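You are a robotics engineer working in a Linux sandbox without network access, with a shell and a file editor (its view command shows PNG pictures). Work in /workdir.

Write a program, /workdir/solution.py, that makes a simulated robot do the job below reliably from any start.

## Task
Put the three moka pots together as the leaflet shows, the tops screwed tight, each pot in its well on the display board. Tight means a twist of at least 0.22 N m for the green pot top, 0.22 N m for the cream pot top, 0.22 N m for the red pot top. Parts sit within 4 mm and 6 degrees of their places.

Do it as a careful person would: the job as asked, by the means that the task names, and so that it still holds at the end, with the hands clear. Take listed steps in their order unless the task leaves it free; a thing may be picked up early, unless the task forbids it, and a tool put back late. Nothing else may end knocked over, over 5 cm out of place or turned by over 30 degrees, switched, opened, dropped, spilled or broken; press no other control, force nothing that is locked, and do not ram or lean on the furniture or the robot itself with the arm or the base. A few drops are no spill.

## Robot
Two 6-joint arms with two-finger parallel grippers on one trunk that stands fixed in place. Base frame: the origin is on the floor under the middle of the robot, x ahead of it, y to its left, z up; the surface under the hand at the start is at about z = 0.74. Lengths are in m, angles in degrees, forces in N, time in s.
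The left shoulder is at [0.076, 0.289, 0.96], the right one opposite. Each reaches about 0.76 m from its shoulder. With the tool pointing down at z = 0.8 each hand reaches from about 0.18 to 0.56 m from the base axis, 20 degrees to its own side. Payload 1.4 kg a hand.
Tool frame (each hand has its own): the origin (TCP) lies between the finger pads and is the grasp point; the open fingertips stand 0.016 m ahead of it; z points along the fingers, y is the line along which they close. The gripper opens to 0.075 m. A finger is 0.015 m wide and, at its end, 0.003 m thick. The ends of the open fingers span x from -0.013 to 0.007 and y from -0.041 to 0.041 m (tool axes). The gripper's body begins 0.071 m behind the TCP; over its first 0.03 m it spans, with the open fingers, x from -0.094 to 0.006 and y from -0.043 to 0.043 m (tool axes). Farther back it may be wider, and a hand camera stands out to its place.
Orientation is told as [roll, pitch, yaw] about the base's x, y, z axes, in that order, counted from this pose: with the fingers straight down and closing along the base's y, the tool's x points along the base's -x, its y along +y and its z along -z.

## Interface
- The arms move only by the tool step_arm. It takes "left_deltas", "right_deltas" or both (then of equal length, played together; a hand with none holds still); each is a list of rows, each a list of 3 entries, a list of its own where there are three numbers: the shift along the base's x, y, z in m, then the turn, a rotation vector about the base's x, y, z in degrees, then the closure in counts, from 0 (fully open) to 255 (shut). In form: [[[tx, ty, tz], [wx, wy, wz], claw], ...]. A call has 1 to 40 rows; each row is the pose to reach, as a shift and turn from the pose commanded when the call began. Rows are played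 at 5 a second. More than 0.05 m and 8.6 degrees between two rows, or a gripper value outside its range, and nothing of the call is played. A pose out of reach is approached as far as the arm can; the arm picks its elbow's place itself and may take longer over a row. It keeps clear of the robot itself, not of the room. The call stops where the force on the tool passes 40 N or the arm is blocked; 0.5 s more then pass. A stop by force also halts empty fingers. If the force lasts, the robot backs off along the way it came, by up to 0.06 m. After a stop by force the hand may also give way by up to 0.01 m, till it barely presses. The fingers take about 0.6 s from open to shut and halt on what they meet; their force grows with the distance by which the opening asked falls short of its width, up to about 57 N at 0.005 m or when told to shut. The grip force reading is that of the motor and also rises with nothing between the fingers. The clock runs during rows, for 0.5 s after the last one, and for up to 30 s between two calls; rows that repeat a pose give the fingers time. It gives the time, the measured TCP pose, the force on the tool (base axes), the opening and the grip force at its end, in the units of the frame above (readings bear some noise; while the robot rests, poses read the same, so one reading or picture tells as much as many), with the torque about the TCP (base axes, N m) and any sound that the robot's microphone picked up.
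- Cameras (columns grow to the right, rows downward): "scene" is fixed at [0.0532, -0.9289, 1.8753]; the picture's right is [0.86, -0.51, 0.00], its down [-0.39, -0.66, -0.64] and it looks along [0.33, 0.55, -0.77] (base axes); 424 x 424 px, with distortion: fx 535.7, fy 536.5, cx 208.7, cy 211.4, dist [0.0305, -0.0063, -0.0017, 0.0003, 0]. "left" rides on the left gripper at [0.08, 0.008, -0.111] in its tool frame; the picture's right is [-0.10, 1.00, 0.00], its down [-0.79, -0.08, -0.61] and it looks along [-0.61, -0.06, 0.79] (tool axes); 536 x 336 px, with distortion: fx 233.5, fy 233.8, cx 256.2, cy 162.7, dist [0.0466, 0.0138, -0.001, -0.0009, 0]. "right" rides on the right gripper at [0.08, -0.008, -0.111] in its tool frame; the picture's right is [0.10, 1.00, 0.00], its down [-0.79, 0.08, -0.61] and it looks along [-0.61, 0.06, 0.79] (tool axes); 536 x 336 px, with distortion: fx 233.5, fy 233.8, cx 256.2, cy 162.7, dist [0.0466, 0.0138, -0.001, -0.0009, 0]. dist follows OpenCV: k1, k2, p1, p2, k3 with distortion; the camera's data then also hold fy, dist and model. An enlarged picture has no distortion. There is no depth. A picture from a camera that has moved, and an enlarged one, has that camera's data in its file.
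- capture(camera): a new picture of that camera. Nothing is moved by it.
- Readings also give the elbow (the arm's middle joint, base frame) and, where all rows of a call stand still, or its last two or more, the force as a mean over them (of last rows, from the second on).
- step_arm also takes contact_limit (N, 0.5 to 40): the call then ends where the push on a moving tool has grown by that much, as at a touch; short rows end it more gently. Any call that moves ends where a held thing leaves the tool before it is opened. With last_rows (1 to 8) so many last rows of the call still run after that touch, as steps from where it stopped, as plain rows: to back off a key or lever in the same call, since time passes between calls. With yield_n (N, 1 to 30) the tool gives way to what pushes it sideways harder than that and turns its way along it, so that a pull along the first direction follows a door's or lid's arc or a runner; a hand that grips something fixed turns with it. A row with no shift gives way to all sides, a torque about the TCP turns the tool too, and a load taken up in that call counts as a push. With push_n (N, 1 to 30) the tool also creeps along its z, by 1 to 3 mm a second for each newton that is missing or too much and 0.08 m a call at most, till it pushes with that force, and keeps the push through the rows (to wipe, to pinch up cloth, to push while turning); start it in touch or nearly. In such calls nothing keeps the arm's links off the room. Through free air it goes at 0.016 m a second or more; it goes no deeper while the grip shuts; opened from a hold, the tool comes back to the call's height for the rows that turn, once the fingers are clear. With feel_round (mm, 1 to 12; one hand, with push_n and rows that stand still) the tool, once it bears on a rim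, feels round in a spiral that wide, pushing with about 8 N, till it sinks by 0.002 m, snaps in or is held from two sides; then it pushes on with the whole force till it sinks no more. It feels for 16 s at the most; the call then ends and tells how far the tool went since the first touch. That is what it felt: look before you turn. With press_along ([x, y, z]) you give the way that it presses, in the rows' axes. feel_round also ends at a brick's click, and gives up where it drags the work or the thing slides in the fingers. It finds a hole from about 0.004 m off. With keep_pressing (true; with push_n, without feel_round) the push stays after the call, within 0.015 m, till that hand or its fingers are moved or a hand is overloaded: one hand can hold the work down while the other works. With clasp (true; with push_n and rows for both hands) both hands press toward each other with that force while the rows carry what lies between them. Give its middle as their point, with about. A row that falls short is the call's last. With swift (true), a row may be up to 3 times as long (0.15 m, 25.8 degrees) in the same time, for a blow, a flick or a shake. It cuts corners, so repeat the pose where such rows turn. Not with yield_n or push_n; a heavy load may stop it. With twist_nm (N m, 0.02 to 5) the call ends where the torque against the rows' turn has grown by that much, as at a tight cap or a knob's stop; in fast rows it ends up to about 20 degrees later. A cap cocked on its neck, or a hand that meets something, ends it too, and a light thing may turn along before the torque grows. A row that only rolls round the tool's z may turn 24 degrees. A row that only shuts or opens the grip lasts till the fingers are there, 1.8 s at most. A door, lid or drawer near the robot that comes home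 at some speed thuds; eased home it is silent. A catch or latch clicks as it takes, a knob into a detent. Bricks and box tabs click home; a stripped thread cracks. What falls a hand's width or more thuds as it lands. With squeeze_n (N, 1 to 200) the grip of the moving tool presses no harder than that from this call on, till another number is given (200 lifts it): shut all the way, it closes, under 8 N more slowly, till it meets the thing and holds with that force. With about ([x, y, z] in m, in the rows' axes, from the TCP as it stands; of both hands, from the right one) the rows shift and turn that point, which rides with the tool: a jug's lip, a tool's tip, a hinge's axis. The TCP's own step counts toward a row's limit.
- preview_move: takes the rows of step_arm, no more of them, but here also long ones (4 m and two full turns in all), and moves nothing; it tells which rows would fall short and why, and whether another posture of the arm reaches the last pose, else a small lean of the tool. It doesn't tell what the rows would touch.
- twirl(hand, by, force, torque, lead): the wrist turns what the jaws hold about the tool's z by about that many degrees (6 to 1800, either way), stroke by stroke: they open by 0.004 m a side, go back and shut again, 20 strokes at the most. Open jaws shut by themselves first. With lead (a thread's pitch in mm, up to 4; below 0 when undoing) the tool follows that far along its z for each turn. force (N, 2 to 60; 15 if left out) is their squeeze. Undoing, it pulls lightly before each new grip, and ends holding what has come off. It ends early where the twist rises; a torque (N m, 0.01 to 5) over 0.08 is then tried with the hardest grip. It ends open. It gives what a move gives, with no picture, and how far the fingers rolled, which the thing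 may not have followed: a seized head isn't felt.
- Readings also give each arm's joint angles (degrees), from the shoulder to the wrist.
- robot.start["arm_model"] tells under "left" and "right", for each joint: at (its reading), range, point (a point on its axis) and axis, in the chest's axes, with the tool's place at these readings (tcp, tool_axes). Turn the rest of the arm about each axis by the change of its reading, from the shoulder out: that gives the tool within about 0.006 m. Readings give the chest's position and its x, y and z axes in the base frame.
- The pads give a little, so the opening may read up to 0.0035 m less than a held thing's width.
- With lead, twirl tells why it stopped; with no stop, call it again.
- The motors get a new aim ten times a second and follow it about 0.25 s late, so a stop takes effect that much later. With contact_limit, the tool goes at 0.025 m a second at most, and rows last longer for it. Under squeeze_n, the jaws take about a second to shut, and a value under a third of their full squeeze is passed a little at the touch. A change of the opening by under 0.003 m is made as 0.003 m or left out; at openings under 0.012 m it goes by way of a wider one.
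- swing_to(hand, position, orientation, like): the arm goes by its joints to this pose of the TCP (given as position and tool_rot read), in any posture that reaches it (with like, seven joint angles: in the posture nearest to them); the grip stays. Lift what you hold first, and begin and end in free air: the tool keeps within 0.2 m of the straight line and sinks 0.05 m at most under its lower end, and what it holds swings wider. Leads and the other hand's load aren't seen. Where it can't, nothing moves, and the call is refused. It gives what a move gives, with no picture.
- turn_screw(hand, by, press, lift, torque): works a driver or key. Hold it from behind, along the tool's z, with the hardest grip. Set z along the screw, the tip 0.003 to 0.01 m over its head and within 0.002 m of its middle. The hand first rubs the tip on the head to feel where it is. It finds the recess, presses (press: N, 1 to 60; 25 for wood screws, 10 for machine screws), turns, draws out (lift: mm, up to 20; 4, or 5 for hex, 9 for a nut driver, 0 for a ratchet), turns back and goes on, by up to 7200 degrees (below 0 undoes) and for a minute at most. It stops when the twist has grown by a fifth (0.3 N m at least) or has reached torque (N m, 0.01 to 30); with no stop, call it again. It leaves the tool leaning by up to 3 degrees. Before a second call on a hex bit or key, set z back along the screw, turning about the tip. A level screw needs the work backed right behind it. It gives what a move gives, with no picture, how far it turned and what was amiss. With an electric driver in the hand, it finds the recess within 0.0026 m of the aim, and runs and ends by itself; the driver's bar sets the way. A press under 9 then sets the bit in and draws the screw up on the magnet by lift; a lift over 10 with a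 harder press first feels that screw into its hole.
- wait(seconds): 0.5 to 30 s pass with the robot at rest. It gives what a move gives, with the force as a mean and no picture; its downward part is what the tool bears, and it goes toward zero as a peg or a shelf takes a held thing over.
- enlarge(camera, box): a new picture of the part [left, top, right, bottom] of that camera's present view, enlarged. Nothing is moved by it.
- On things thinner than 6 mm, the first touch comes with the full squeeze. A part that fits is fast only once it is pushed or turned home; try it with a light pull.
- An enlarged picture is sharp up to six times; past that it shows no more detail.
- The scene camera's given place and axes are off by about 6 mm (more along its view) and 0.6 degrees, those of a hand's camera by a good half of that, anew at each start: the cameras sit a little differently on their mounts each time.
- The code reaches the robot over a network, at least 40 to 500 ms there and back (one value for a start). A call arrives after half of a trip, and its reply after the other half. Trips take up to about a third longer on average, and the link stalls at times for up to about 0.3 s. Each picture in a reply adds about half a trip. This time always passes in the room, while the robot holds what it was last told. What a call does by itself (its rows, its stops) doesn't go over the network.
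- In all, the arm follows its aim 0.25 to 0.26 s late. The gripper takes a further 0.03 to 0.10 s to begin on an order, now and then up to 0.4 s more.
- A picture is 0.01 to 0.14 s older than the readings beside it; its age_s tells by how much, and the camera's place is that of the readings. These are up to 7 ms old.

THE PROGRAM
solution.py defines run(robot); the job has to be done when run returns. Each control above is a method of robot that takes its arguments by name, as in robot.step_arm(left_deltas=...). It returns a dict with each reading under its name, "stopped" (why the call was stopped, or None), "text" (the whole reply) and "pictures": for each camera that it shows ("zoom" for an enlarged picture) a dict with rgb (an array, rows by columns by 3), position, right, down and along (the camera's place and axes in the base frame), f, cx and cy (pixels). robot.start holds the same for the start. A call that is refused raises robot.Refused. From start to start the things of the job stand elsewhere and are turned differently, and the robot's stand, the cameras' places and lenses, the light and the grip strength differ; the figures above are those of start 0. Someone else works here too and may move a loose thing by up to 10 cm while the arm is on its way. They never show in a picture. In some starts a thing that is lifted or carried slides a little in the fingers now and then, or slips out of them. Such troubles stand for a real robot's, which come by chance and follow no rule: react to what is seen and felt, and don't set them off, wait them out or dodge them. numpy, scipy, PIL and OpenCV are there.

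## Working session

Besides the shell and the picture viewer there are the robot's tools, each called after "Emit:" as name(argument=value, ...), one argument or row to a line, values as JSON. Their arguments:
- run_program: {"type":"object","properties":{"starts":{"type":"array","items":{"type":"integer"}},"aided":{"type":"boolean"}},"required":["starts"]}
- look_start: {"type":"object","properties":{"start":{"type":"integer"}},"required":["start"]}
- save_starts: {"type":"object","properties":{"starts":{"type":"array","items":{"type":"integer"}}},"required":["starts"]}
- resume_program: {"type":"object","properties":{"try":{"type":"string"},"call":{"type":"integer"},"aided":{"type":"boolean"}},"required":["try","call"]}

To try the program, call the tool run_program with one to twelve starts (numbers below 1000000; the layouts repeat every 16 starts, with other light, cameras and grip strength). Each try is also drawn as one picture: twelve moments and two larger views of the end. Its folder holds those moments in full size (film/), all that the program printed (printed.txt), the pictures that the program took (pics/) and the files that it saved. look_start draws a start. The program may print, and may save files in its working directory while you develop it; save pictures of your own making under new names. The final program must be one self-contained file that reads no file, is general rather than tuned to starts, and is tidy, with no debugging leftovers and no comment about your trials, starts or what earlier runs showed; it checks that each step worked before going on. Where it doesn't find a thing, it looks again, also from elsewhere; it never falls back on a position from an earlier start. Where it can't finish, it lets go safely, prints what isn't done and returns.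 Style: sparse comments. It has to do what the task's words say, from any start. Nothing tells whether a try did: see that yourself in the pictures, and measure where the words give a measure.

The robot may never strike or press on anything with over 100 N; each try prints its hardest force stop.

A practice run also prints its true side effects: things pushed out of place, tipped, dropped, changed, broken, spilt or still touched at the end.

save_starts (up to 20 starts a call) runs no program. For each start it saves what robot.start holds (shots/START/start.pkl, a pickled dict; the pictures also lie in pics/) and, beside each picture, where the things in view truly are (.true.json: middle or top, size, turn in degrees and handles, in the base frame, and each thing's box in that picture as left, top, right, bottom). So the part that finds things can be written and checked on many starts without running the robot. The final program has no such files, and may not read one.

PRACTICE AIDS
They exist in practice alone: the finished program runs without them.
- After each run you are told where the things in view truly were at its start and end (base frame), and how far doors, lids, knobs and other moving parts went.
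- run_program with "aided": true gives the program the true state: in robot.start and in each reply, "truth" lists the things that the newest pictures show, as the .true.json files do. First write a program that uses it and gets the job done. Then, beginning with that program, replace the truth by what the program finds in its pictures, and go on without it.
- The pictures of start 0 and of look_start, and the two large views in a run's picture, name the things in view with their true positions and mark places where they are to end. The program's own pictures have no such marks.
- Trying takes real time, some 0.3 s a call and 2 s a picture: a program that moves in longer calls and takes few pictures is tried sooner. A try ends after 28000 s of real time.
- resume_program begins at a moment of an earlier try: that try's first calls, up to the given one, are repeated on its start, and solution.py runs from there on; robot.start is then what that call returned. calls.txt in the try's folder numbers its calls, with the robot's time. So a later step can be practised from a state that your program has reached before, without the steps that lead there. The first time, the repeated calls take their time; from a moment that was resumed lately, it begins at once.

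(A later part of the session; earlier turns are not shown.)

```bash
cd /workdir && cat src/g_find.py src/h_room.py
```

```text
# ---------------------------------------------------------------- finding things

TABLE = 0.74
CELL = 0.0012
GRID = np.stack(np.meshgrid(np.arange(0.13, 0.86, CELL), np.arange(-0.76, 0.76, CELL), indexing="ij"), -1)


def from_above(view, camera_pose, z):
    """The picture's edges, and where it shows anything, laid on a level plane."""
    coarse = GRID[::8, ::8]
    seen = apply(inv(camera_pose), np.dstack([coarse, np.full(coarse.shape[:2], z)]))
    uv = np.where(seen[..., 2:] > 0.02, view.project(seen), -1e4).astype(np.float32)
    uv = cv2.warpAffine(uv, 8 * np.eye(2, 3), GRID.shape[1::-1], borderValue=(-1e4, -1e4))
    clear = cv2.erode(cv2.remap(view.clear, uv, None, cv2.INTER_NEAREST), None)
    return edge_field(cv2.remap(view.smooth, uv, None, cv2.INTER_LINEAR)) * clear[..., None], clear


def gather(plane, pts, weights):
    """The weighted mean of a plane's values at these points, with their origin at each of its cells."""
    cells = np.round(pts[:, :2] / CELL).astype(int)
    half = np.abs(cells).max(0) + 3
    kernel = np.zeros(2 * half + 1, np.float32)
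    np.add.at(kernel, tuple((cells + half).T), weights / len(pts))
    return cv2.filter2D(plane, -1, cv2.GaussianBlur(kernel, (0, 0), 0.7), borderType=cv2.BORDER_CONSTANT)


def match(field, pts, tangents):
    """How well level edges fit at each cell of the plane."""
    angle = 2 * np.arctan2(-tangents[:, 1], tangents[:, 0])
    return gather(field[..., 0], pts, np.cos(angle)) + gather(field[..., 1], pts, np.sin(angle))


def vacant(xy, shape, others):
    """Whether a shape has room at these places."""
    return np.all([np.linalg.norm(xy - o.at[:2], axis=-1) > 0.8 * (shape.radius + o.shape.radius) for o in others], 0)


def peaks(score, count, least):
    cells = np.argwhere((score == cv2.dilate(score, np.ones((21, 21)))) & (score > least))
    return [(score[i, j], GRID[i, j]) for i, j in sorted(cells, key=lambda c: -score[tuple(c)])[:count]]


class Shot:
    """A picture, and where its camera was as far as is known by now."""

    def __init__(self, view, camera):
        self.view, self.camera = view, camera
        self.angles = None if camera.parent is None else camera.parent.angles

    @property
    def pose(self):
        return self.camera.local if self.angles is None else self.camera.parent.truly(self.angles) @ self.camera.local

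    def observe(self, things, doubted=()):
        chain = self.camera.parent
        if chain is None:
            return self.camera.observe(self.view, things, doubted)
        present = chain.angles
        chain.set(self.angles)
        sights = self.camera.observe(self.view, things, doubted)
        chain.set(present)
        return sights

    def without(self, parts):
        """The same picture with these parts masked."""
        shot = copy.copy(self)
        shot.view = copy.copy(self.view)
        skins = [apply(inv(self.pose) @ part.pose, part.shape.skin) for part in parts]
        shot.view.cover([skin for skin in skins if skin[:, 2].min() > 0.02])
        return shot

    def colours(self, pts):
        """The picture's colours at points of the room, and whether they are in view."""
        seen = apply(inv(self.pose), pts)
        uv = self.view.project(seen)
        return sample(self.view.smooth, uv), (sample(self.view.clear, uv) > 0.99) & (seen[..., 2] > 0.02)


def right_colour(shot, shape, T):
    eye = apply(inv(T), shot.pose[:3, 3])
    for pts, wanted in shape.patches:
        colours, seen = shot.colours(apply(T, pts))
        seen &= ~shape.hides(pts, eye)
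        if seen.sum() > 5:
            r, g, b = colours[seen].T + 5
            low, middle, high = np.percentile(g / np.maximum(r, b), (12, 50, 88))
            dark = np.percentile(r, 20) < 135
            tests = {"green": high > (1 if dark else 1.08), "red": low < 0.55,
                     "plain": 0.55 < middle < 1.08, "black": dark}
            if not tests[wanted]:
                return False
    return True


def judge(shots, shape, T, others, slack):
    """How well all the pictures bear out that the shape stands at T, give or take some mm."""
    total, weight = 0.0, 0.3
    cov = spread(slack, slack, slack / 2, *np.multiply((3, 3, 4), leaning(T, 12)))
    for shot in shots:
        back = inv(shot.pose)
        M = twice(back[:3, :3])
        mark = apply(back @ T, shape.mark)
        blockers = [(o.shape, back @ o.pose) for o in others
                    if in_line(shape, mark, o.shape, apply(back @ o.pose, o.mark))]
        result = fit(shot.view, shape, back @ T, M @ cov @ M.T, blockers)
        if result is not None:
            share = result.share * min(1.0, 0.001 * shot.view.focal[0] / norm(mark))
            total += share * result.quality * (1 if right_colour(shot, shape, T) else 0.4)
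            weight += share
    return total / weight


def round_guesses(shots, shape, foot, others):
    rim = shape.mark[2]
    pts, tangents, weights = joined([(*circle(r, z, 150), 1) for r, z, _ in shape.rings if abs(z - rim) < 0.002])
    total, weight = 0, 0.5
    for shot in shots:
        field, clear = from_above(shot.view, shot.pose, foot + rim)
        score = match(field, pts, tangents)
        total = total + 0.3 * score + 0.7 * cv2.dilate(score, None)
        weight = weight + gather(clear, pts, weights)
    return [pose((*xy, foot)) for _, xy in peaks(vacant(GRID, shape, others) * total / weight, 4, 0.12)]


def lying_guesses(shots, shape, lean, near):
    """Likely poses of a part that lies on its side near a place."""
    tiles, steps = (np.array([(x, y, 0) for x in side for y in side])
                    for side in (0.05 * np.arange(-3, 4), 0.0025 * np.arange(-10, 11)))
    guesses = []
    for tile, yaw in itertools.product(tiles + near, np.arange(0, 360, 15) * DEG):
        T, score = pose(tile, rot_z(yaw)) @ shape.rest(lean), np.zeros(len(steps))
        for view, back in ((shot.view, inv(shot.pose)) for shot in shots):
            shifts = view.project(apply(back, tile + steps + 0.02 * UP))
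            if sample(view.clear, shifts).any():
                pts, tangents, weights, share = visible_outline(view, shape, back @ T, spacing=0.005)
                if share > 0.3:
                    uv, normals = view.trace(pts, tangents)
                    support = view.support(uv + (shifts - shifts.mean(0))[:, None], normals, 1.5)
                    score += share * support @ balanced(normals, weights)
        guesses.append((score.max(), pose(steps[score.argmax()]) @ T))
    return [T for _, T in sorted(guesses, key=lambda g: -g[0])[:8]]


def board_guesses(shots, board):
    planes = [from_above(shot.view, shot.pose, TABLE + board.height) for shot in shots]
    field = cv2.GaussianBlur(sum(p[0] for p in planes) / (sum(p[1] for p in planes) + 0.3)[..., None], (0, 0), 1)
    pts, tangents, _ = board.outline(None, 0.004)
    turns = np.array([rot_z(a) for a in np.arange(0, 360, 0.5) * DEG])
    tx, ty = np.moveaxis(tangents @ turns.transpose(0, 2, 1), 2, 0)[:2]
    guesses = []
    for well, radius in zip(board.wells, board.well_radii):
        for _, xy in peaks(match(field, *circle(radius, 0, 150)), 8, 0.05):
            cells = (((pts - well) @ turns.transpose(0, 2, 1))[..., :2] + xy - GRID[0, 0]) / CELL
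            f = sample(field, cells[..., ::-1])
            score = (f[..., 0] * (tx * tx - ty * ty) - 2 * f[..., 1] * tx * ty).mean(1)
            guesses.append((score.max(), pose((*xy, TABLE), turns[score.argmax()]) @ pose(-well)))
    return [T for _, T in sorted(guesses, key=lambda g: -g[0])[:4]]


def leaflet_guess(shots, leaflet):
    inner, outer = (np.vstack([segment(a, b, 10)[0] for a, b in zip(c, c[1:] + c[:1])])
                    for c in (leaflet.corners(-0.016), leaflet.corners(0.016)))
    best, steps = np.array([0.65, 0, 0]), np.array([0.015, 0.025, 3 * DEG])
    for count, band in ((12, 1), (4, 0.6), (4, 0.25)):
        grid = best + steps * np.stack(np.meshgrid(*[np.arange(-count, count + 1)] * 3), -1).reshape(-1, 3)
        turns = Rotation.from_rotvec(-grid[:, 2:] * UP).as_matrix()
        places = np.column_stack([grid[:, :2], np.full(len(grid), TABLE)])[:, None]
        score = 0
        for shot in shots:
            (a, seen_a), (b, seen_b) = (shot.colours((inner + outer + s * band * (outer - inner)) / 2 @ turns + places)
                                        for s in (-1, 1))
            score = score + (np.clip((a - b).min(2), -60, 60) * (seen_a & seen_b)).sum(1)
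        best, steps = grid[score.argmax()], steps / 3
    return pose((*best[:2], TABLE), rot_z(best[2]))


def handle_turn(shots, top):
    """The turn about its axis that lays a top's handle on a dark bar in the pictures, and the bar's contrast."""
    angles = np.arange(-180, 180) * DEG
    pts, tangents = (a @ Rotation.from_rotvec(-angles[:, None] * UP).as_matrix() for a in top.shape.handle)
    score = 0
    for shot in shots:
        eye = apply(inv(top.pose), shot.pose[:3, 3])
        across = np.cross(tangents, pts - eye)
        across /= np.linalg.norm(across, axis=2, keepdims=True)
        colours, seen = shot.colours(apply(top.pose, [pts + d * across for d in (-0.008, 0.008, -0.0035, 0.0035)]))
        tone = np.log(colours.max(3) + 30)
        seen = seen.all(0) & ~top.shape.hides(pts.reshape(-1, 3), eye).reshape(pts.shape[:2])
        score = score + (np.clip(tone[:2].min(0) - tone[2:].mean(0), -0.3, 0.8) * seen).mean(1)
    score = ndimage.gaussian_filter1d(score, 1.5, mode="wrap")
    return angles[score.argmax()], score.max()


AREA = np.array([(*xy, TABLE + z) for xy in GRID[25:-30:16, 30:-30:16].reshape(-1, 2) for z in (0, 0.07)])
RACK_FEET = {"funnel": (0, 0.006), "plate": (0.018,)}
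ANY_FOOT = (0, 0.006, 0.012, 0.019)
CLOSE = (135, 15, 403, 183)


class Room:
    """What is known of the robot's errors and of the things."""

    def __init__(self, robot):
        self.robot, self.estimate = robot, Filter()
        self.arms = [Arm(robot, self.estimate, name) for name in ("left", "right")]
        self.scene = Camera(self.estimate, robot, "scene")
        self.scene.put(View(robot.start["pictures"]["scene"]).given, spread(6, 6, 6, 0.5, 0.5, 0.5))
        self.board, self.leaflet = Frame(self.estimate, Board()), Frame(self.estimate, Leaflet())
        self.pots = [{kind: Frame(self.estimate, Round(kind, size)) for kind in KINDS} for size in range(3)]
        self.parts = [part for pot in self.pots for part in pot.values()]
        self.things, self.known = [self.leaflet, self.board, *self.parts], []
        self.feet = {part: RACK_FEET.get(part.shape.kind, (0,)) for part in self.parts}

    def nearest_arm(self, point):
        return min(self.arms, key=lambda arm: norm(point - arm.chain.base))

    def hidden_by(self, arm, q):
        """The share of the table that the scene camera misses with the arm at these angles."""
        view = View(self.robot.start["pictures"]["scene"])
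        view.cover([apply(inv(view.given), corners) for corners in arm.solids(q)])
        return 1 - sample(view.clear, view.project(apply(inv(view.given), AREA))).mean()

    def overview(self):
        view = self.scene.mosaic(AREA)
        view.cover([apply(inv(view.given), corners) for arm in self.arms for corners in arm.solids()])
        return Shot(view, self.scene)

    def placed(self):
        """All things that stand somewhere, the lost ones where they were seen last."""
        return [thing for thing in self.things if thing.local is not None and not thing.held]

    def lose(self, *things):
        self.known = [thing for thing in self.known if thing not in things]
        for thing in things:
            if isinstance(thing.parent, Frame):
                thing.put(thing.pose, np.zeros((6, 6)))

    def known_parts(self):
        return [part for part in self.parts if part in self.known]

    def masked(self, shots):
        return [shot.without(self.known_parts()) for shot in shots]

    def adopt(self, shots, guesses, least):
        """Gives each thing the guessed place that the pictures bear out best, unless another has it."""
        scores = [judge(shots, thing.shape, T, self.known, 4 if thing is self.board else 2) for thing, T, _ in guesses]
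        adopted = []
        for score, (thing, T, cov) in sorted(zip(scores, guesses), key=lambda s: -s[0]):
            if score > least and thing not in adopted and vacant(T[:2, 3], thing.shape, adopted):
                adopted.append(thing.put(T, cov))
        self.known += adopted

    def standing(self, shots, part):
        feet, others = self.feet[part], self.known_parts()
        cov = spread(10, 10, 3, 1, 1, 0) if len(feet) > 1 else spread(10, 10, 0.3, 0.05, 0.05, 0)
        return [(part, T, cov) for foot in feet for T in round_guesses(shots, part.shape, TABLE + foot, others)]

    def identify(self, shots, wanted):
        self.lose(*wanted)
        cov, rest = spread(10, 10, 0.3, 0.05, 0.05, 1.5), self.masked(shots)
        if self.leaflet in wanted:
            guesses = [leaflet_guess(some, self.leaflet.shape) for some in (shots[:1], shots)]
            self.adopt(shots, [(self.leaflet, T, cov) for T in guesses], -1)
        if self.board in wanted:
            self.adopt(shots, [(self.board, T, cov) for T in board_guesses(shots, self.board.shape)], 0.25)
        self.adopt(rest, [guess for part in self.parts if part in wanted for guess in self.standing(rest, part)], 0.33)
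        self.learn(shots)

    def calibrate(self, arm, shots):
        """Learns an arm's errors anew, beginning with the picture that lets all of them fit best."""
        arm.chain.forget()
        start, outcomes = self.estimate.state(), []
        for k in range(len(shots)):
            self.estimate.restore(*start)
            sights = [sight for shot in shots[k:] + shots[:k] for sight in self.learn([shot], handles=False).values()]
            outcomes.append((sum(s.quality * s.share for s in sights if s.credible), self.estimate.state()))
        self.estimate.restore(*max(outcomes, key=lambda outcome: outcome[0])[1])

    def retrieve(self, shots, part, seat, under):
        """Finds a lost part near its last place: in its seat, where it hides what is under it, standing or lying."""
        sight = self.learn(shots).get(self.board)
        if sight and sight.share > 0.5 and not sight.credible:
            self.lose(self.board)
        if norm((part.at - seat)[:2]) < 0.05:
            bare = 0.4 if under is self.board else judge(shots, under.shape, under.pose, set(self.known) - {under}, 2)
            self.adopt(shots, [(part, above(T, part.shape.neck * norm(T[:2, 2])), spread(2, 2, 2.5, 4, 4, 0))
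                               for T in tilted(pose(seat), part.mark)], max(bare, 0.3) + 0.07)
        rest, self.feet[part] = self.masked(shots), ANY_FOOT
        guesses = [guess for guess in self.standing(rest, part) if norm(guess[1][:2, 3] - part.at[:2]) < 0.2]
        if part not in self.known:
            self.adopt(rest, guesses, 0.5)
        if part not in self.known:
            postures = [*itertools.product(part.shape.leans, (0, Board.height)), (18 * DEG, 0), (35 * DEG, 0)]
            guesses += [(part, T, spread(4, 4, 3, 6, 6, 6)) for lean, foot in postures
                        for T in lying_guesses(rest, part.shape, lean, (*part.at[:2], TABLE + foot))]
            self.adopt(rest, guesses, 0.3)
        self.learn(shots)

    def learn(self, shots, doubted=(), handles=True):
        sights, things = {}, [thing for thing in self.known if thing is not self.leaflet]
        for shot in shots:
            for thing, sight in shot.observe(things, doubted).items():
                if sight.credible or thing not in sights:
                    sights[thing] = sight
        for thing, sight in sights.items():
            if handles and sight.credible and thing.shape.kind == "top":
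                turn, contrast = handle_turn(shots, thing)
                if contrast > 0.25:
                    thing.local = thing.local @ pose(R=rot_z(turn))
        return sights

    def look(self, arm, at, box=None):
        """Learns from a new picture, which has to show these things; gives the poorest quality of their fits."""
        shot = Shot(arm.picture(box), arm.camera)
        sights = self.learn([shot], [thing for thing in at if not thing.held], box is None)

        def amiss(thing):
            return thing in sights and sights[thing].share > 0.25 and not sights[thing].credible

        for thing in filter(amiss, at):
            self.estimate.loosen(thing, spread(5, 5, 0, 0, 0, 1) if thing is self.board else spread(5, 5, 4, 6, 6, 6))
            arm.chain.drift(0.1)
            sights = self.learn([shot], [thing], box is None)
            if amiss(thing):
                self.lose(thing)
                raise Trouble(f"the {thing.shape.name} is not where it was")
        return min(sights[thing].quality * sights[thing].credible if thing in sights else 0.0 for thing in at)

    def load(self, arm):
        return next((apply(part.local, part.shape.hull) for part in self.parts if part.parent is arm.chain), None)

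    def clearance(self, poses, gap, load=None, ignore=()):
        """For each pose of a hand, the least distance from it and its load to anything else."""
        centres, radii = Gripper(gap).balls()
        if load is not None:
            centres, radii = np.vstack([centres, load]), np.vstack([radii, np.zeros((len(load), 1))])
        pts = np.array([apply(T, centres) for T in poses])
        x, y, z = np.moveaxis(pts - self.robot.start["chest position"], 2, 0)
        shelf = np.max([x - 0.15, np.abs(y) - 0.4, z + 0.07], 0)
        shoulders = np.maximum(np.hypot(x - Chain.foot[0], np.abs(y) - Chain.foot[1]) - 0.05, z - 0.07)
        distances = [shelf, shoulders, pts[..., 2] - TABLE + 0.1 * (radii[:, 0] == 0)]
        distances += [thing.shape.distance(apply(inv(thing.pose), pts))
                      for thing in self.placed() if thing not in ignore]
        return (np.min(distances, 0) - radii[:, 0]).min(1)
```

```bash
cd /workdir && cat src/a_geom.py src/b_shapes.py src/b_shapes2.py src/c_view.py
```

```text
"""Puts three moka pots together on their display board: boilers, funnels, plates, tops, lids.

The parts are found by laying their outlines on the pictures' edges; the same fits calibrate the arms and cameras.
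"""

import contextlib
import copy
import functools
import itertools
import math
from collections import namedtuple

import cv2
import numpy as np
from scipy import ndimage
from scipy.spatial.transform import Rotation

UP = np.array([0.0, 0.0, 1.0])
DEG = math.pi / 180
CUBE = np.array([(x, y, z) for x in (-1, 1) for y in (-1, 1) for z in (-1, 1)], float)


def rot(v):
    return cv2.Rodrigues(np.asarray(v, float))[0]


def rotvec(R):
    return Rotation.from_matrix(R).as_rotvec()


def rot_y(a):
    return rot((0, a, 0))


def rot_z(a):
    return rot((0, 0, a))


def wrap(a):
    return (a + math.pi) % (2 * math.pi) - math.pi


def norm(v):
    return float(np.linalg.norm(v))


def unit(v):
    return np.asarray(v, float) / max(norm(v), 1e-12)


def pose(p=(0, 0, 0), R=None):
    T = np.eye(4)
    T[:3, 3] = p
    if R is not None:
        T[:3, :3] = R
    return T


def inv(T):
    return pose(-T[:3, :3].T @ T[:3, 3], T[:3, :3].T)


def apply(T, pts):
    return np.asarray(pts) @ T[:3, :3].T + T[:3, 3]


def above(T, height):
    return pose(height * UP) @ T


def yaw_of(T):
    return math.atan2(-T[0, 1], T[1, 1])


def leaning(T, degrees):
    return T[2, 2] < math.cos(degrees * DEG)


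def righting(T):
    """The least turn that stands the z axis of a pose upright."""
    axis = np.cross(T[:3, 2], UP)
    return rot(unit(axis) * math.atan2(norm(axis), T[2, 2]))


def blend(A, B, s):
    turn = rot(s * rotvec(B[:3, :3] @ A[:3, :3].T))
    return pose(A[:3, 3] + s * (B[:3, 3] - A[:3, 3]), turn @ A[:3, :3])


# ---------------------------------------------------------------- the things of the job

SIZES = ("small", "medium", "large")
COLOURS = ("green", "cream", "red")
KINDS = ("boiler", "funnel", "plate", "top", "lid")


def circle(r, z, n):
    a = np.linspace(0, 2 * math.pi, n, endpoint=False)
    c, s = np.cos(a), np.sin(a)
    return np.stack([r * c, r * s, z + 0 * a], 1), np.stack([-s, c, 0 * a], 1)


def segment(a, b, n):
    a, b = np.asarray(a, float), np.asarray(b, float)
    return a + np.linspace(0.06, 0.94, n)[:, None] * (b - a), np.tile(unit(b - a), (n, 1))


def polygon(corners, spacing):
    return [(*segment(a, b, int(math.dist(a, b) / spacing)), 1) for a, b in zip(corners, corners[1:] + corners[:1])]


def joined(pieces):
    return (np.vstack([p[0] for p in pieces]), np.vstack([p[1] for p in pieces]),
            np.concatenate([np.full(len(p[0]), float(p[2])) for p in pieces]))


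class Round:
    """A turned part, given in mm as (radius, height) above the middle of its foot."""

    def __init__(self, kind, size):
        self.kind, self.size = kind, size
        self.name = f"{(COLOURS if kind in ('top', 'lid') else SIZES)[size]} {kind}"
        n = 23.5 + 3.5 * size
        paint = ("green", "plain", "red")[size]
        blocks, sides = [], []
        if kind == "boiler":
            h, b = 52 + 8 * size, 32 + 5 * size
            profile = [(0, 0), (b - 2, 0), (b, 2), (b - 0.3, 11), (n + 2.1, h - 13), (n, h - 12),
                       (n, h - 1), (n - 0.8, h), (n - 2.7, h), (n - 2.7, 3), (0, 3)]
            rings = [(n - 2.7, h, 1), (n - 0.8, h, 0.7), (n + 2.1, h - 13, 0.7), (b, 2, 0.3)]
            flanks, sides, patches = [2, 3, 5], [(3, 6)], {"plain": [(n - 1.7, h)]}
        elif kind == "funnel":
            h, cup = 44 + 8 * size, 28.2 + 5 * size
            profile = [(0, 0), (4.5, 0), (4.5, cup - 9), (n - 3.9, cup), (n - 3.9, h - 1.2),
                       (n - 1, h - 1.2), (n - 1, h), (n - 5.3, h), (n - 5.3, cup), (0, cup)]
            rings = [(n - 5.3, h, 1), (n - 1, h, 1), (n - 3.9, cup, 0.5), (n - 5.3, cup, 0.3)]
            flanks, sides, patches = [1, 2, 3], [(1, 3), (3, 5)], {"plain": [(n - 3, h)]}
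        elif kind == "plate":
            h = 7.5
            profile = [(0, 0), (n - 8, 0), (n - 7, 2.6), (n - 0.9, 2.6), (n - 0.9, 6.6), (n - 1.8, h), (0, h)]
            rings = [(n - 7.2, h, 0.6), (n - 0.9, 6.6, 1), (n - 0.9, 2.6, 0.8)]
            flanks, patches = [], {"plain": [(n - 4, h)]}
        elif kind == "top":
            h = 66 + 8 * size
            profile = [(0, 16), (n + 1.2, 16), (n + 1.2, 0), (n + 3.5, 0), (n + 3.5, 18.2), (n + 0.2, 20.3),
                       (n + 7, h), (n + 4.4, h), (n - 1.6, 18.3), (6, 18.3), (3.5, h - 17.6), (0, h - 17.6)]
            rings = [(n + 4.4, h, 1), (n + 7, h, 1), (3.5, h - 17.6, 1), (n + 3.5, 18.2, 0.7),
                     (n + 0.2, 20.3, 0.6), (n + 3.5, 0, 0.3), (n - 1.6, 18.3, 0.5)]
            flanks, patches = [5], {paint: [(n + 3, h - 8), (n, h - 32), (n + 6.5, h - 8), (n + 4, h - 32)]}
            blocks = [(-n - 7, 11, h), (n + 26, 15, h)]
            bends = np.array([(n + 12, 0, h - 10), (n + 25, 0, h - 9.5), (n + 32, 0, h - 18), (n + 34, 0, h - 40)])
            self.handle = joined([(*segment(a / 1000, b / 1000, 6), 1) for a, b in zip(bends, bends[1:])])[:2]
        else:
            h = 29
            profile = [(0, 0), (n + 2, 0), (n + 3, 5), (n + 7, 5), (n + 7, 7), (8, 14), (8, 24),
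                       (7, 27), (4, 28.6), (0, h)]
            rings = [(n + 7, 7, 1), (8, 14, 0.7)]
            flanks, patches = [5], {paint: [(n, 10)], "black": [(7.5, 26)]}
        self.height = h / 1000
        self.profile = np.array(profile) / 1000
        self.radius = self.profile[:, 0].max()
        self.neck = n / 1000
        self.rings = [(r / 1000, z / 1000, w) for r, z, w in rings]
        self.flanks = flanks
        self.patches = [(np.vstack([circle(r, z, 40)[0] for r, z in at]) / 1000, colour)
                        for colour, at in patches.items()]
        self.leans = [math.atan2(*(self.profile[j] - self.profile[i])[::-1]) for i, j in sides]
        self.mark = np.array([0, 0, self.rings[0][1]])
        self.blocks = [(0, self.radius, self.height), *np.divide(blocks, 1000)]
        self.foot = circle(self.neck, 0, 8)[0]
        self.skin = np.vstack([circle(r, z, 16)[0] for r, z in self.profile])
        self.hull = np.vstack([circle(r, 0, 10)[0] + (x, 0, 0) for x, r, _ in self.blocks] + [(0, 0, 0)])

    def rest(self, lean):
        """Its pose on a level surface, leaning toward x, with its middle over the origin."""
        lowest = (self.profile @ (abs(math.sin(lean)), -math.cos(lean))).max()
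        return pose((-self.height / 2 * math.sin(lean), 0, lowest), rot_y(lean))

    def distance(self, pts):
        return np.min([np.maximum(np.hypot(pts[..., 0] - x, pts[..., 1]) - r, np.abs(pts[..., 2] - top / 2) - top / 2)
                       for x, r, top in self.blocks], 0)

    def hides(self, pts, eye):
        """Which of the points (own frame) the body hides from the eye."""
        d = eye - pts
        length = np.linalg.norm(d, axis=1, keepdims=True)
        d = d / length
        (r0, z0), (dr, dz) = self.profile[:-1].T, np.diff(self.profile, axis=0).T
        dz = np.where(dz == 0, 1e-5, dz)
        k = dr / dz
        u, v = r0 + k * (pts[:, 2:] - z0), k * d[:, 2:]
        a = (d[:, :2] ** 2).sum(1, keepdims=True) - v * v + 1e-12
        b = (pts[:, :2] * d[:, :2]).sum(1, keepdims=True) - u * v
        disc = b * b - a * ((pts[:, :2] ** 2).sum(1, keepdims=True) - u * u)
        hit = np.zeros(len(pts), bool)
        for sign in (-1, 1):
            t = (-b + sign * np.sqrt(np.abs(disc))) / a
            s = (pts[:, 2:] + t * d[:, 2:] - z0) / dz
            hit |= ((disc > 0) & (t > 0.0003) & (t < length) & (s >= 0) & (s <= 1)).any(1)
        return hit

    def outline(self, eye, spacing=0.002):
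        """Points, tangents and weights of the edges that are seen from the eye."""
        pieces = [(*circle(r, z, max(12, int(2 * math.pi * r / spacing))), w) for r, z, w in self.rings]
        for i in self.flanks:
            (r0, z0), (r1, z1) = self.profile[i], self.profile[i + 1]
            c = (r0 + (r1 - r0) / (z1 - z0) * (eye[2] - z0)) / max(norm(eye[:2]), 1e-6)
            for side in (-1, 1) if abs(c) < 0.95 else ():
                R = rot_z(math.atan2(eye[1], eye[0]) + side * math.acos(c))
                count = max(2, int((z1 - z0) * norm(eye[:2]) / norm(eye) / spacing))
                pieces.append((*segment(R @ (r0, 0, z0), R @ (r1, 0, z1), count), 0.4))
        pts, tangents, weights = joined(pieces)
        seen = ~self.hides(pts, eye)
        return pts[seen], tangents[seen], weights[seen]


class Board:
    kind, name, patches = "board", "display board", ()
    half = np.array([0.19, 0.06])
    height, floor, radius = 0.018, 0.012, 0.2
    wells = np.array([[-0.135, 0.005, 0], [-0.005, 0.005, 0], [0.13, 0.005, 0]])
    well_radii = (0.0333, 0.0383, 0.0433)
    mark, foot = np.array([0, 0, height]), CUBE * (*half, 0)

    def distance(self, pts):
        return np.maximum((np.abs(pts[..., :2]) - self.half).max(-1), pts[..., 2] - self.height)

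    def hides(self, pts, eye):
        d = eye - pts
        through = pts + d * ((self.height - pts[:, 2]) / d[:, 2])[:, None]
        open_air = (np.linalg.norm(through[:, None, :2] - self.wells[:, :2], axis=2) < self.well_radii).any(1)
        return (pts[:, 2] < self.height - 0.0003) & (np.abs(through[:, :2]) < self.half).all(1) & ~open_air

    def outline(self, eye, spacing=0.002):
        pieces = []
        for centre, r in zip(self.wells, self.well_radii):
            pts, tangents = circle(r, self.height, int(4 * r / spacing))
            pieces.append((pts + centre, tangents, 1))
        corners = [(*(self.half * s), self.height) for s in ((1, 1), (-1, 1), (-1, -1), (1, -1))]
        return joined(pieces + polygon(corners, 2 * spacing))


class Leaflet:
    """The slanted card; its origin is the middle of its lower edge."""

    kind, name, patches = "leaflet", "leaflet", ()
    half, lean, depth, height, radius = 0.21, 0.15, 0.193, 0.265, 0.25
    mark, foot = np.array([lean, 0, height]) / 2, (CUBE + (1, 0, 0)) * (lean / 2, half, 0)
    facing = unit((-height, 0, lean))

    def distance(self, pts):
        return np.max([pts @ self.facing, np.abs(pts[..., 1]) - self.half, pts[..., 2] - self.height], 0)

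    def corners(self, margin=0.0):
        ends = [self.mark + s * (norm(self.mark) + margin) * unit(self.mark) for s in (-1, -1, 1, 1)]
        return [end + (0, s * (self.half + margin), 0) for end, s in zip(ends, (-1, 1, 1, -1))]

    def hides(self, pts, eye):
        s = (pts @ self.facing) / ((pts - eye) @ self.facing)
        through = pts + s[:, None] * (eye - pts)
        return (s > 0) & (s < 1) & (np.abs(through[:, 1]) < self.half) & (through[:, 2] < self.height)

    def outline(self, eye, spacing=0.002):
        pts, tangents, weights = joined(polygon(self.corners(), 3 * spacing))
        return pts, tangents, 0.3 * weights


class Gripper:
    """The hand in its own frame: z from the TCP back to the wrist, x away from the camera."""

    kind, radius, mark = "gripper", 0.04, np.zeros(3)
    opening, tip = 0.075, 0.016
    sections = ((-16, 6, 0, 3), (10, 29, 1.3, 7.4), (40, 59, 3, 19.7), (53, 94, 4, 24), (72, 94, 4, 24))
    edges = (((-6.2, 3.4, -13), (-6.2, 6.9, 7), 12), ((-6.2, 8.5, 13), (-6.2, 19.75, 40), 16),
             ((-3, 0, -15.7), (3, 0, -15.7), 3), ((9, 0.1, -11.8), (23, 0.25, 4.45), 10),
             ((-5.8, 0.6, -16.4), (-5.8, 1.9, -16.4), 4))

    def __init__(self, gap):
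        self.gap = gap

    def on_finger(self, side, pts):
        return (np.asarray(pts) / 1000 + (0, self.gap / 2, 0)) * (1, side, 1)

    def outline(self, eye, spacing=None):
        return joined([(*segment(*self.on_finger(side, (a, b)), n), 1)
                       for side in (-1, 1) for a, b, n in self.edges])

    def solids(self):
        """Corners of the convex pieces of the fingers and the body."""
        slices = [[(x, y, z) for x in (-6.2, far) for y in (inner, outer)] for z, far, inner, outer in self.sections]
        pieces = [self.on_finger(side, a + b) for side in (-1, 1) for a, b in zip(slices, slices[1:])]
        return pieces + [np.array([(x, y, z) for x in (-0.007, 0.097) for y in (-0.045, 0.045) for z in (0.056, 0.1)])]

    def balls(self):
        """Centres and radii of balls that make up the hand, its camera and the wrist."""
        plates = [(x, outer, z) for z, far, _, outer in self.sections for x in np.linspace(-6, far, 5)]
        plates += [(a + b) / 2 for a, b in zip(np.array(plates), plates[5:15])]
        balls = [(*p, 0) for side in (-1, 1) for p in self.on_finger(side, plates)]
        balls += [(x, y, 0.08, 0.02) for x in (0.01, 0.045, 0.08) for y in (-0.03, 0, 0.03)]
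        balls += [(0.044, 0, z, 0.045) for z in (0.12, 0.16, 0.2, 0.24)]
        balls += [(-0.088, 0, 0.122, 0.026), (-0.045, 0, 0.121, 0.02)]
        return np.hsplit(np.array(balls), [3])


# ---------------------------------------------------------------- pictures

def sample(image, uv):
    flat = np.asarray(uv, np.float32).reshape(-1, 2)
    rows = -(-len(flat) // 1024)
    grid = np.resize(flat, (max(rows, 1), 1024, 2))
    out = cv2.remap(image, grid, None, cv2.INTER_LINEAR, borderMode=cv2.BORDER_REPLICATE)
    return out.reshape(-1, *image.shape[2:])[:len(flat)].reshape(*np.shape(uv)[:-1], *image.shape[2:])


def edge_field(image):
    """Edge strength, saturated, as a vector at twice the edge normal's angle."""
    a = b = 0
    for channel in range(3):
        tone = np.log(image[..., channel] + 40)
        gx, gy = cv2.Scharr(tone, -1, 1, 0, scale=1 / 32), cv2.Scharr(tone, -1, 0, 1, scale=1 / 32)
        a, b = a + gx * gx - gy * gy, b + 2 * gx * gy
    power = cv2.magnitude(a, b)
    level = 0.5 * power + cv2.GaussianBlur(power, (0, 0), 2) + 0.03 ** 2
    return cv2.merge([a / level, b / level])


class View:
    """A picture with its lens; all points are given in the camera's own frame."""

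    def __init__(self, picture):
        self.rgb = np.asarray(picture["rgb"], np.uint8)
        self.size = np.array(self.rgb.shape[1::-1])
        self.focal = np.array([picture["f"], picture.get("fy", picture["f"])])
        self.centre = np.array([picture["cx"], picture["cy"]]) - 0.5
        self.dist = np.asarray(picture.get("dist", np.zeros(5)), float)
        axes = np.array([picture["right"], picture["down"], picture["along"]]).T
        self.given = pose(picture["position"], Rotation.from_matrix(axes).as_matrix())
        self.smooth = cv2.GaussianBlur(self.rgb.astype(np.float32), (0, 0), 0.7)
        self.clear = np.ones(self.rgb.shape[:2], np.float32)
        self.clear[:3] = self.clear[-3:] = self.clear[:, :3] = self.clear[:, -3:] = 0
        self.fields = {}

    def project(self, pts):
        pts = np.asarray(pts)
        xy = np.clip(pts[..., :2] / np.maximum(pts[..., 2:], 1e-3), -3, 3)
        if self.dist.any():
            k1, k2, p1, p2, k3 = self.dist
            x, y = xy[..., 0], xy[..., 1]
            rr = np.minimum(x * x + y * y, 2.2)
            gain = 1 + rr * (k1 + rr * (k2 + rr * k3))
            xy = np.stack([x * gain + 2 * p1 * x * y + p2 * (rr + 2 * x * x),
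                           y * gain + 2 * p2 * x * y + p1 * (rr + 2 * y * y)], -1)
        return xy * self.focal + self.centre

    def cover(self, solids):
        mask = np.zeros(self.clear.shape, np.uint8)
        for corners in solids:
            cv2.fillConvexPoly(mask, cv2.convexHull(np.round(self.project(corners)).astype(np.int32)), 1)
        self.clear = self.clear * (1 - cv2.dilate(mask, np.ones((5, 5), np.uint8)))

    def trace(self, pts, tangents):
        """Pixels and unit normals of edge points."""
        uv = self.project(pts)
        t = self.project(pts + 1e-4 * tangents) - uv
        t /= np.linalg.norm(t, axis=-1, keepdims=True) + 1e-12
        return uv, t[..., ::-1] * (1, -1)

    def field(self, blur=0.0):
        if blur not in self.fields:
            self.fields[blur] = cv2.GaussianBlur(self.field(), (0, 0), blur) if blur else edge_field(self.smooth)
        return self.fields[blur]

    def support(self, uv, normals, blur=0.0):
        f = sample(self.field(blur), uv)
        nx, ny = normals[..., 0], normals[..., 1]
        return f[..., 0] * (nx * nx - ny * ny) + f[..., 1] * 2 * nx * ny

    def edges(self, uv, normals, reach):
        """Offset of the nearest clear edge along each normal, and its weight."""
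        steps = np.arange(-math.ceil(reach) - 1.5, math.ceil(reach) + 1.6, 0.5)
        line = uv[:, None] + steps[:, None] * normals[:, None]
        along = (normals[:, ::-1] * (1, -1))[:, None]
        colour = sum(sample(self.smooth, line + k * along) for k in (-1, 0, 1)) / 3
        slope = np.linalg.norm(colour[:, 3:] - colour[:, :-3], axis=2) / 1.5
        where = (steps[3:] + steps[:-3])[1:-1] / 2
        before, here, after = slope[:, :-2], slope[:, 1:-1], slope[:, 2:]
        peak = (here >= before) & (here > after)
        best = (peak * np.sqrt(here) * np.exp(-0.5 * (where / (0.7 * reach)) ** 2)).argmax(1)
        i = np.arange(len(uv))
        a, b, c = before[i, best], here[i, best], after[i, best]
        offset = where[best] + 0.25 * np.clip((c - a) / (2 * b - a - c + 1e-6), -1, 1)
        return offset, peak[i, best] * b * b / (b * b + 50)


def balanced(normals, weights):
    """Weights that sum to one and give each direction of edge about the same say."""
    bins = (np.arctan2(normals[:, 1], normals[:, 0]) % math.pi * 1.9).astype(int)
    weights = weights / (np.bincount(bins, weights)[bins] + 0.1 * weights.sum())
    return weights / weights.sum()


def shifted(T, x, pivot):
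    """T moved by x: a shift, and a turn about the pivot, both in the frame that T lies in."""
    R = rot(x[3:])
    return pose(pivot + x[:3] - R @ pivot, R) @ T


def visible_outline(view, shape, T, blockers=(), spacing=0.002):
    pts, tangents, weights = shape.outline(inv(T)[:3, 3], spacing)
    pts, tangents = apply(T, pts), tangents @ T[:3, :3].T
    seen = (sample(view.clear, view.project(pts)) > 0.99) & (pts[:, 2] > 0.02)
    for other, place in blockers:
        back = inv(place)
        seen &= ~other.hides(apply(back, pts), back[:3, 3])
    share = weights[seen].sum() / max(weights.sum(), 1e-9)
    return pts[seen], tangents[seen], weights[seen], share


def edge_slopes(view, pts, tangents, pivot):
    """Pixels and normals of edge points, and how they move along these with a motion about the pivot."""
    uv, normals = view.trace(pts, tangents)
    slope = np.stack([((view.project(pts + 1e-5 * e) - uv) * normals).sum(1) for e in np.eye(3)], 1) / 1e-5
    return uv, normals, np.hstack([slope, np.cross(pts - pivot, slope)])


def edge_equations(view, pts, tangents, weights, pivot, reach):
    """Normal equations for the small motion about the pivot that lays the points on edges."""
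    uv, normals, J = edge_slopes(view, pts, tangents, pivot)
    offset, strength = view.edges(uv, normals, reach)
    w = weights * strength / (1 + (offset / (0.35 * reach)) ** 2) ** 2
    return J.T @ (J * w[:, None]), J.T @ (w * offset)
```

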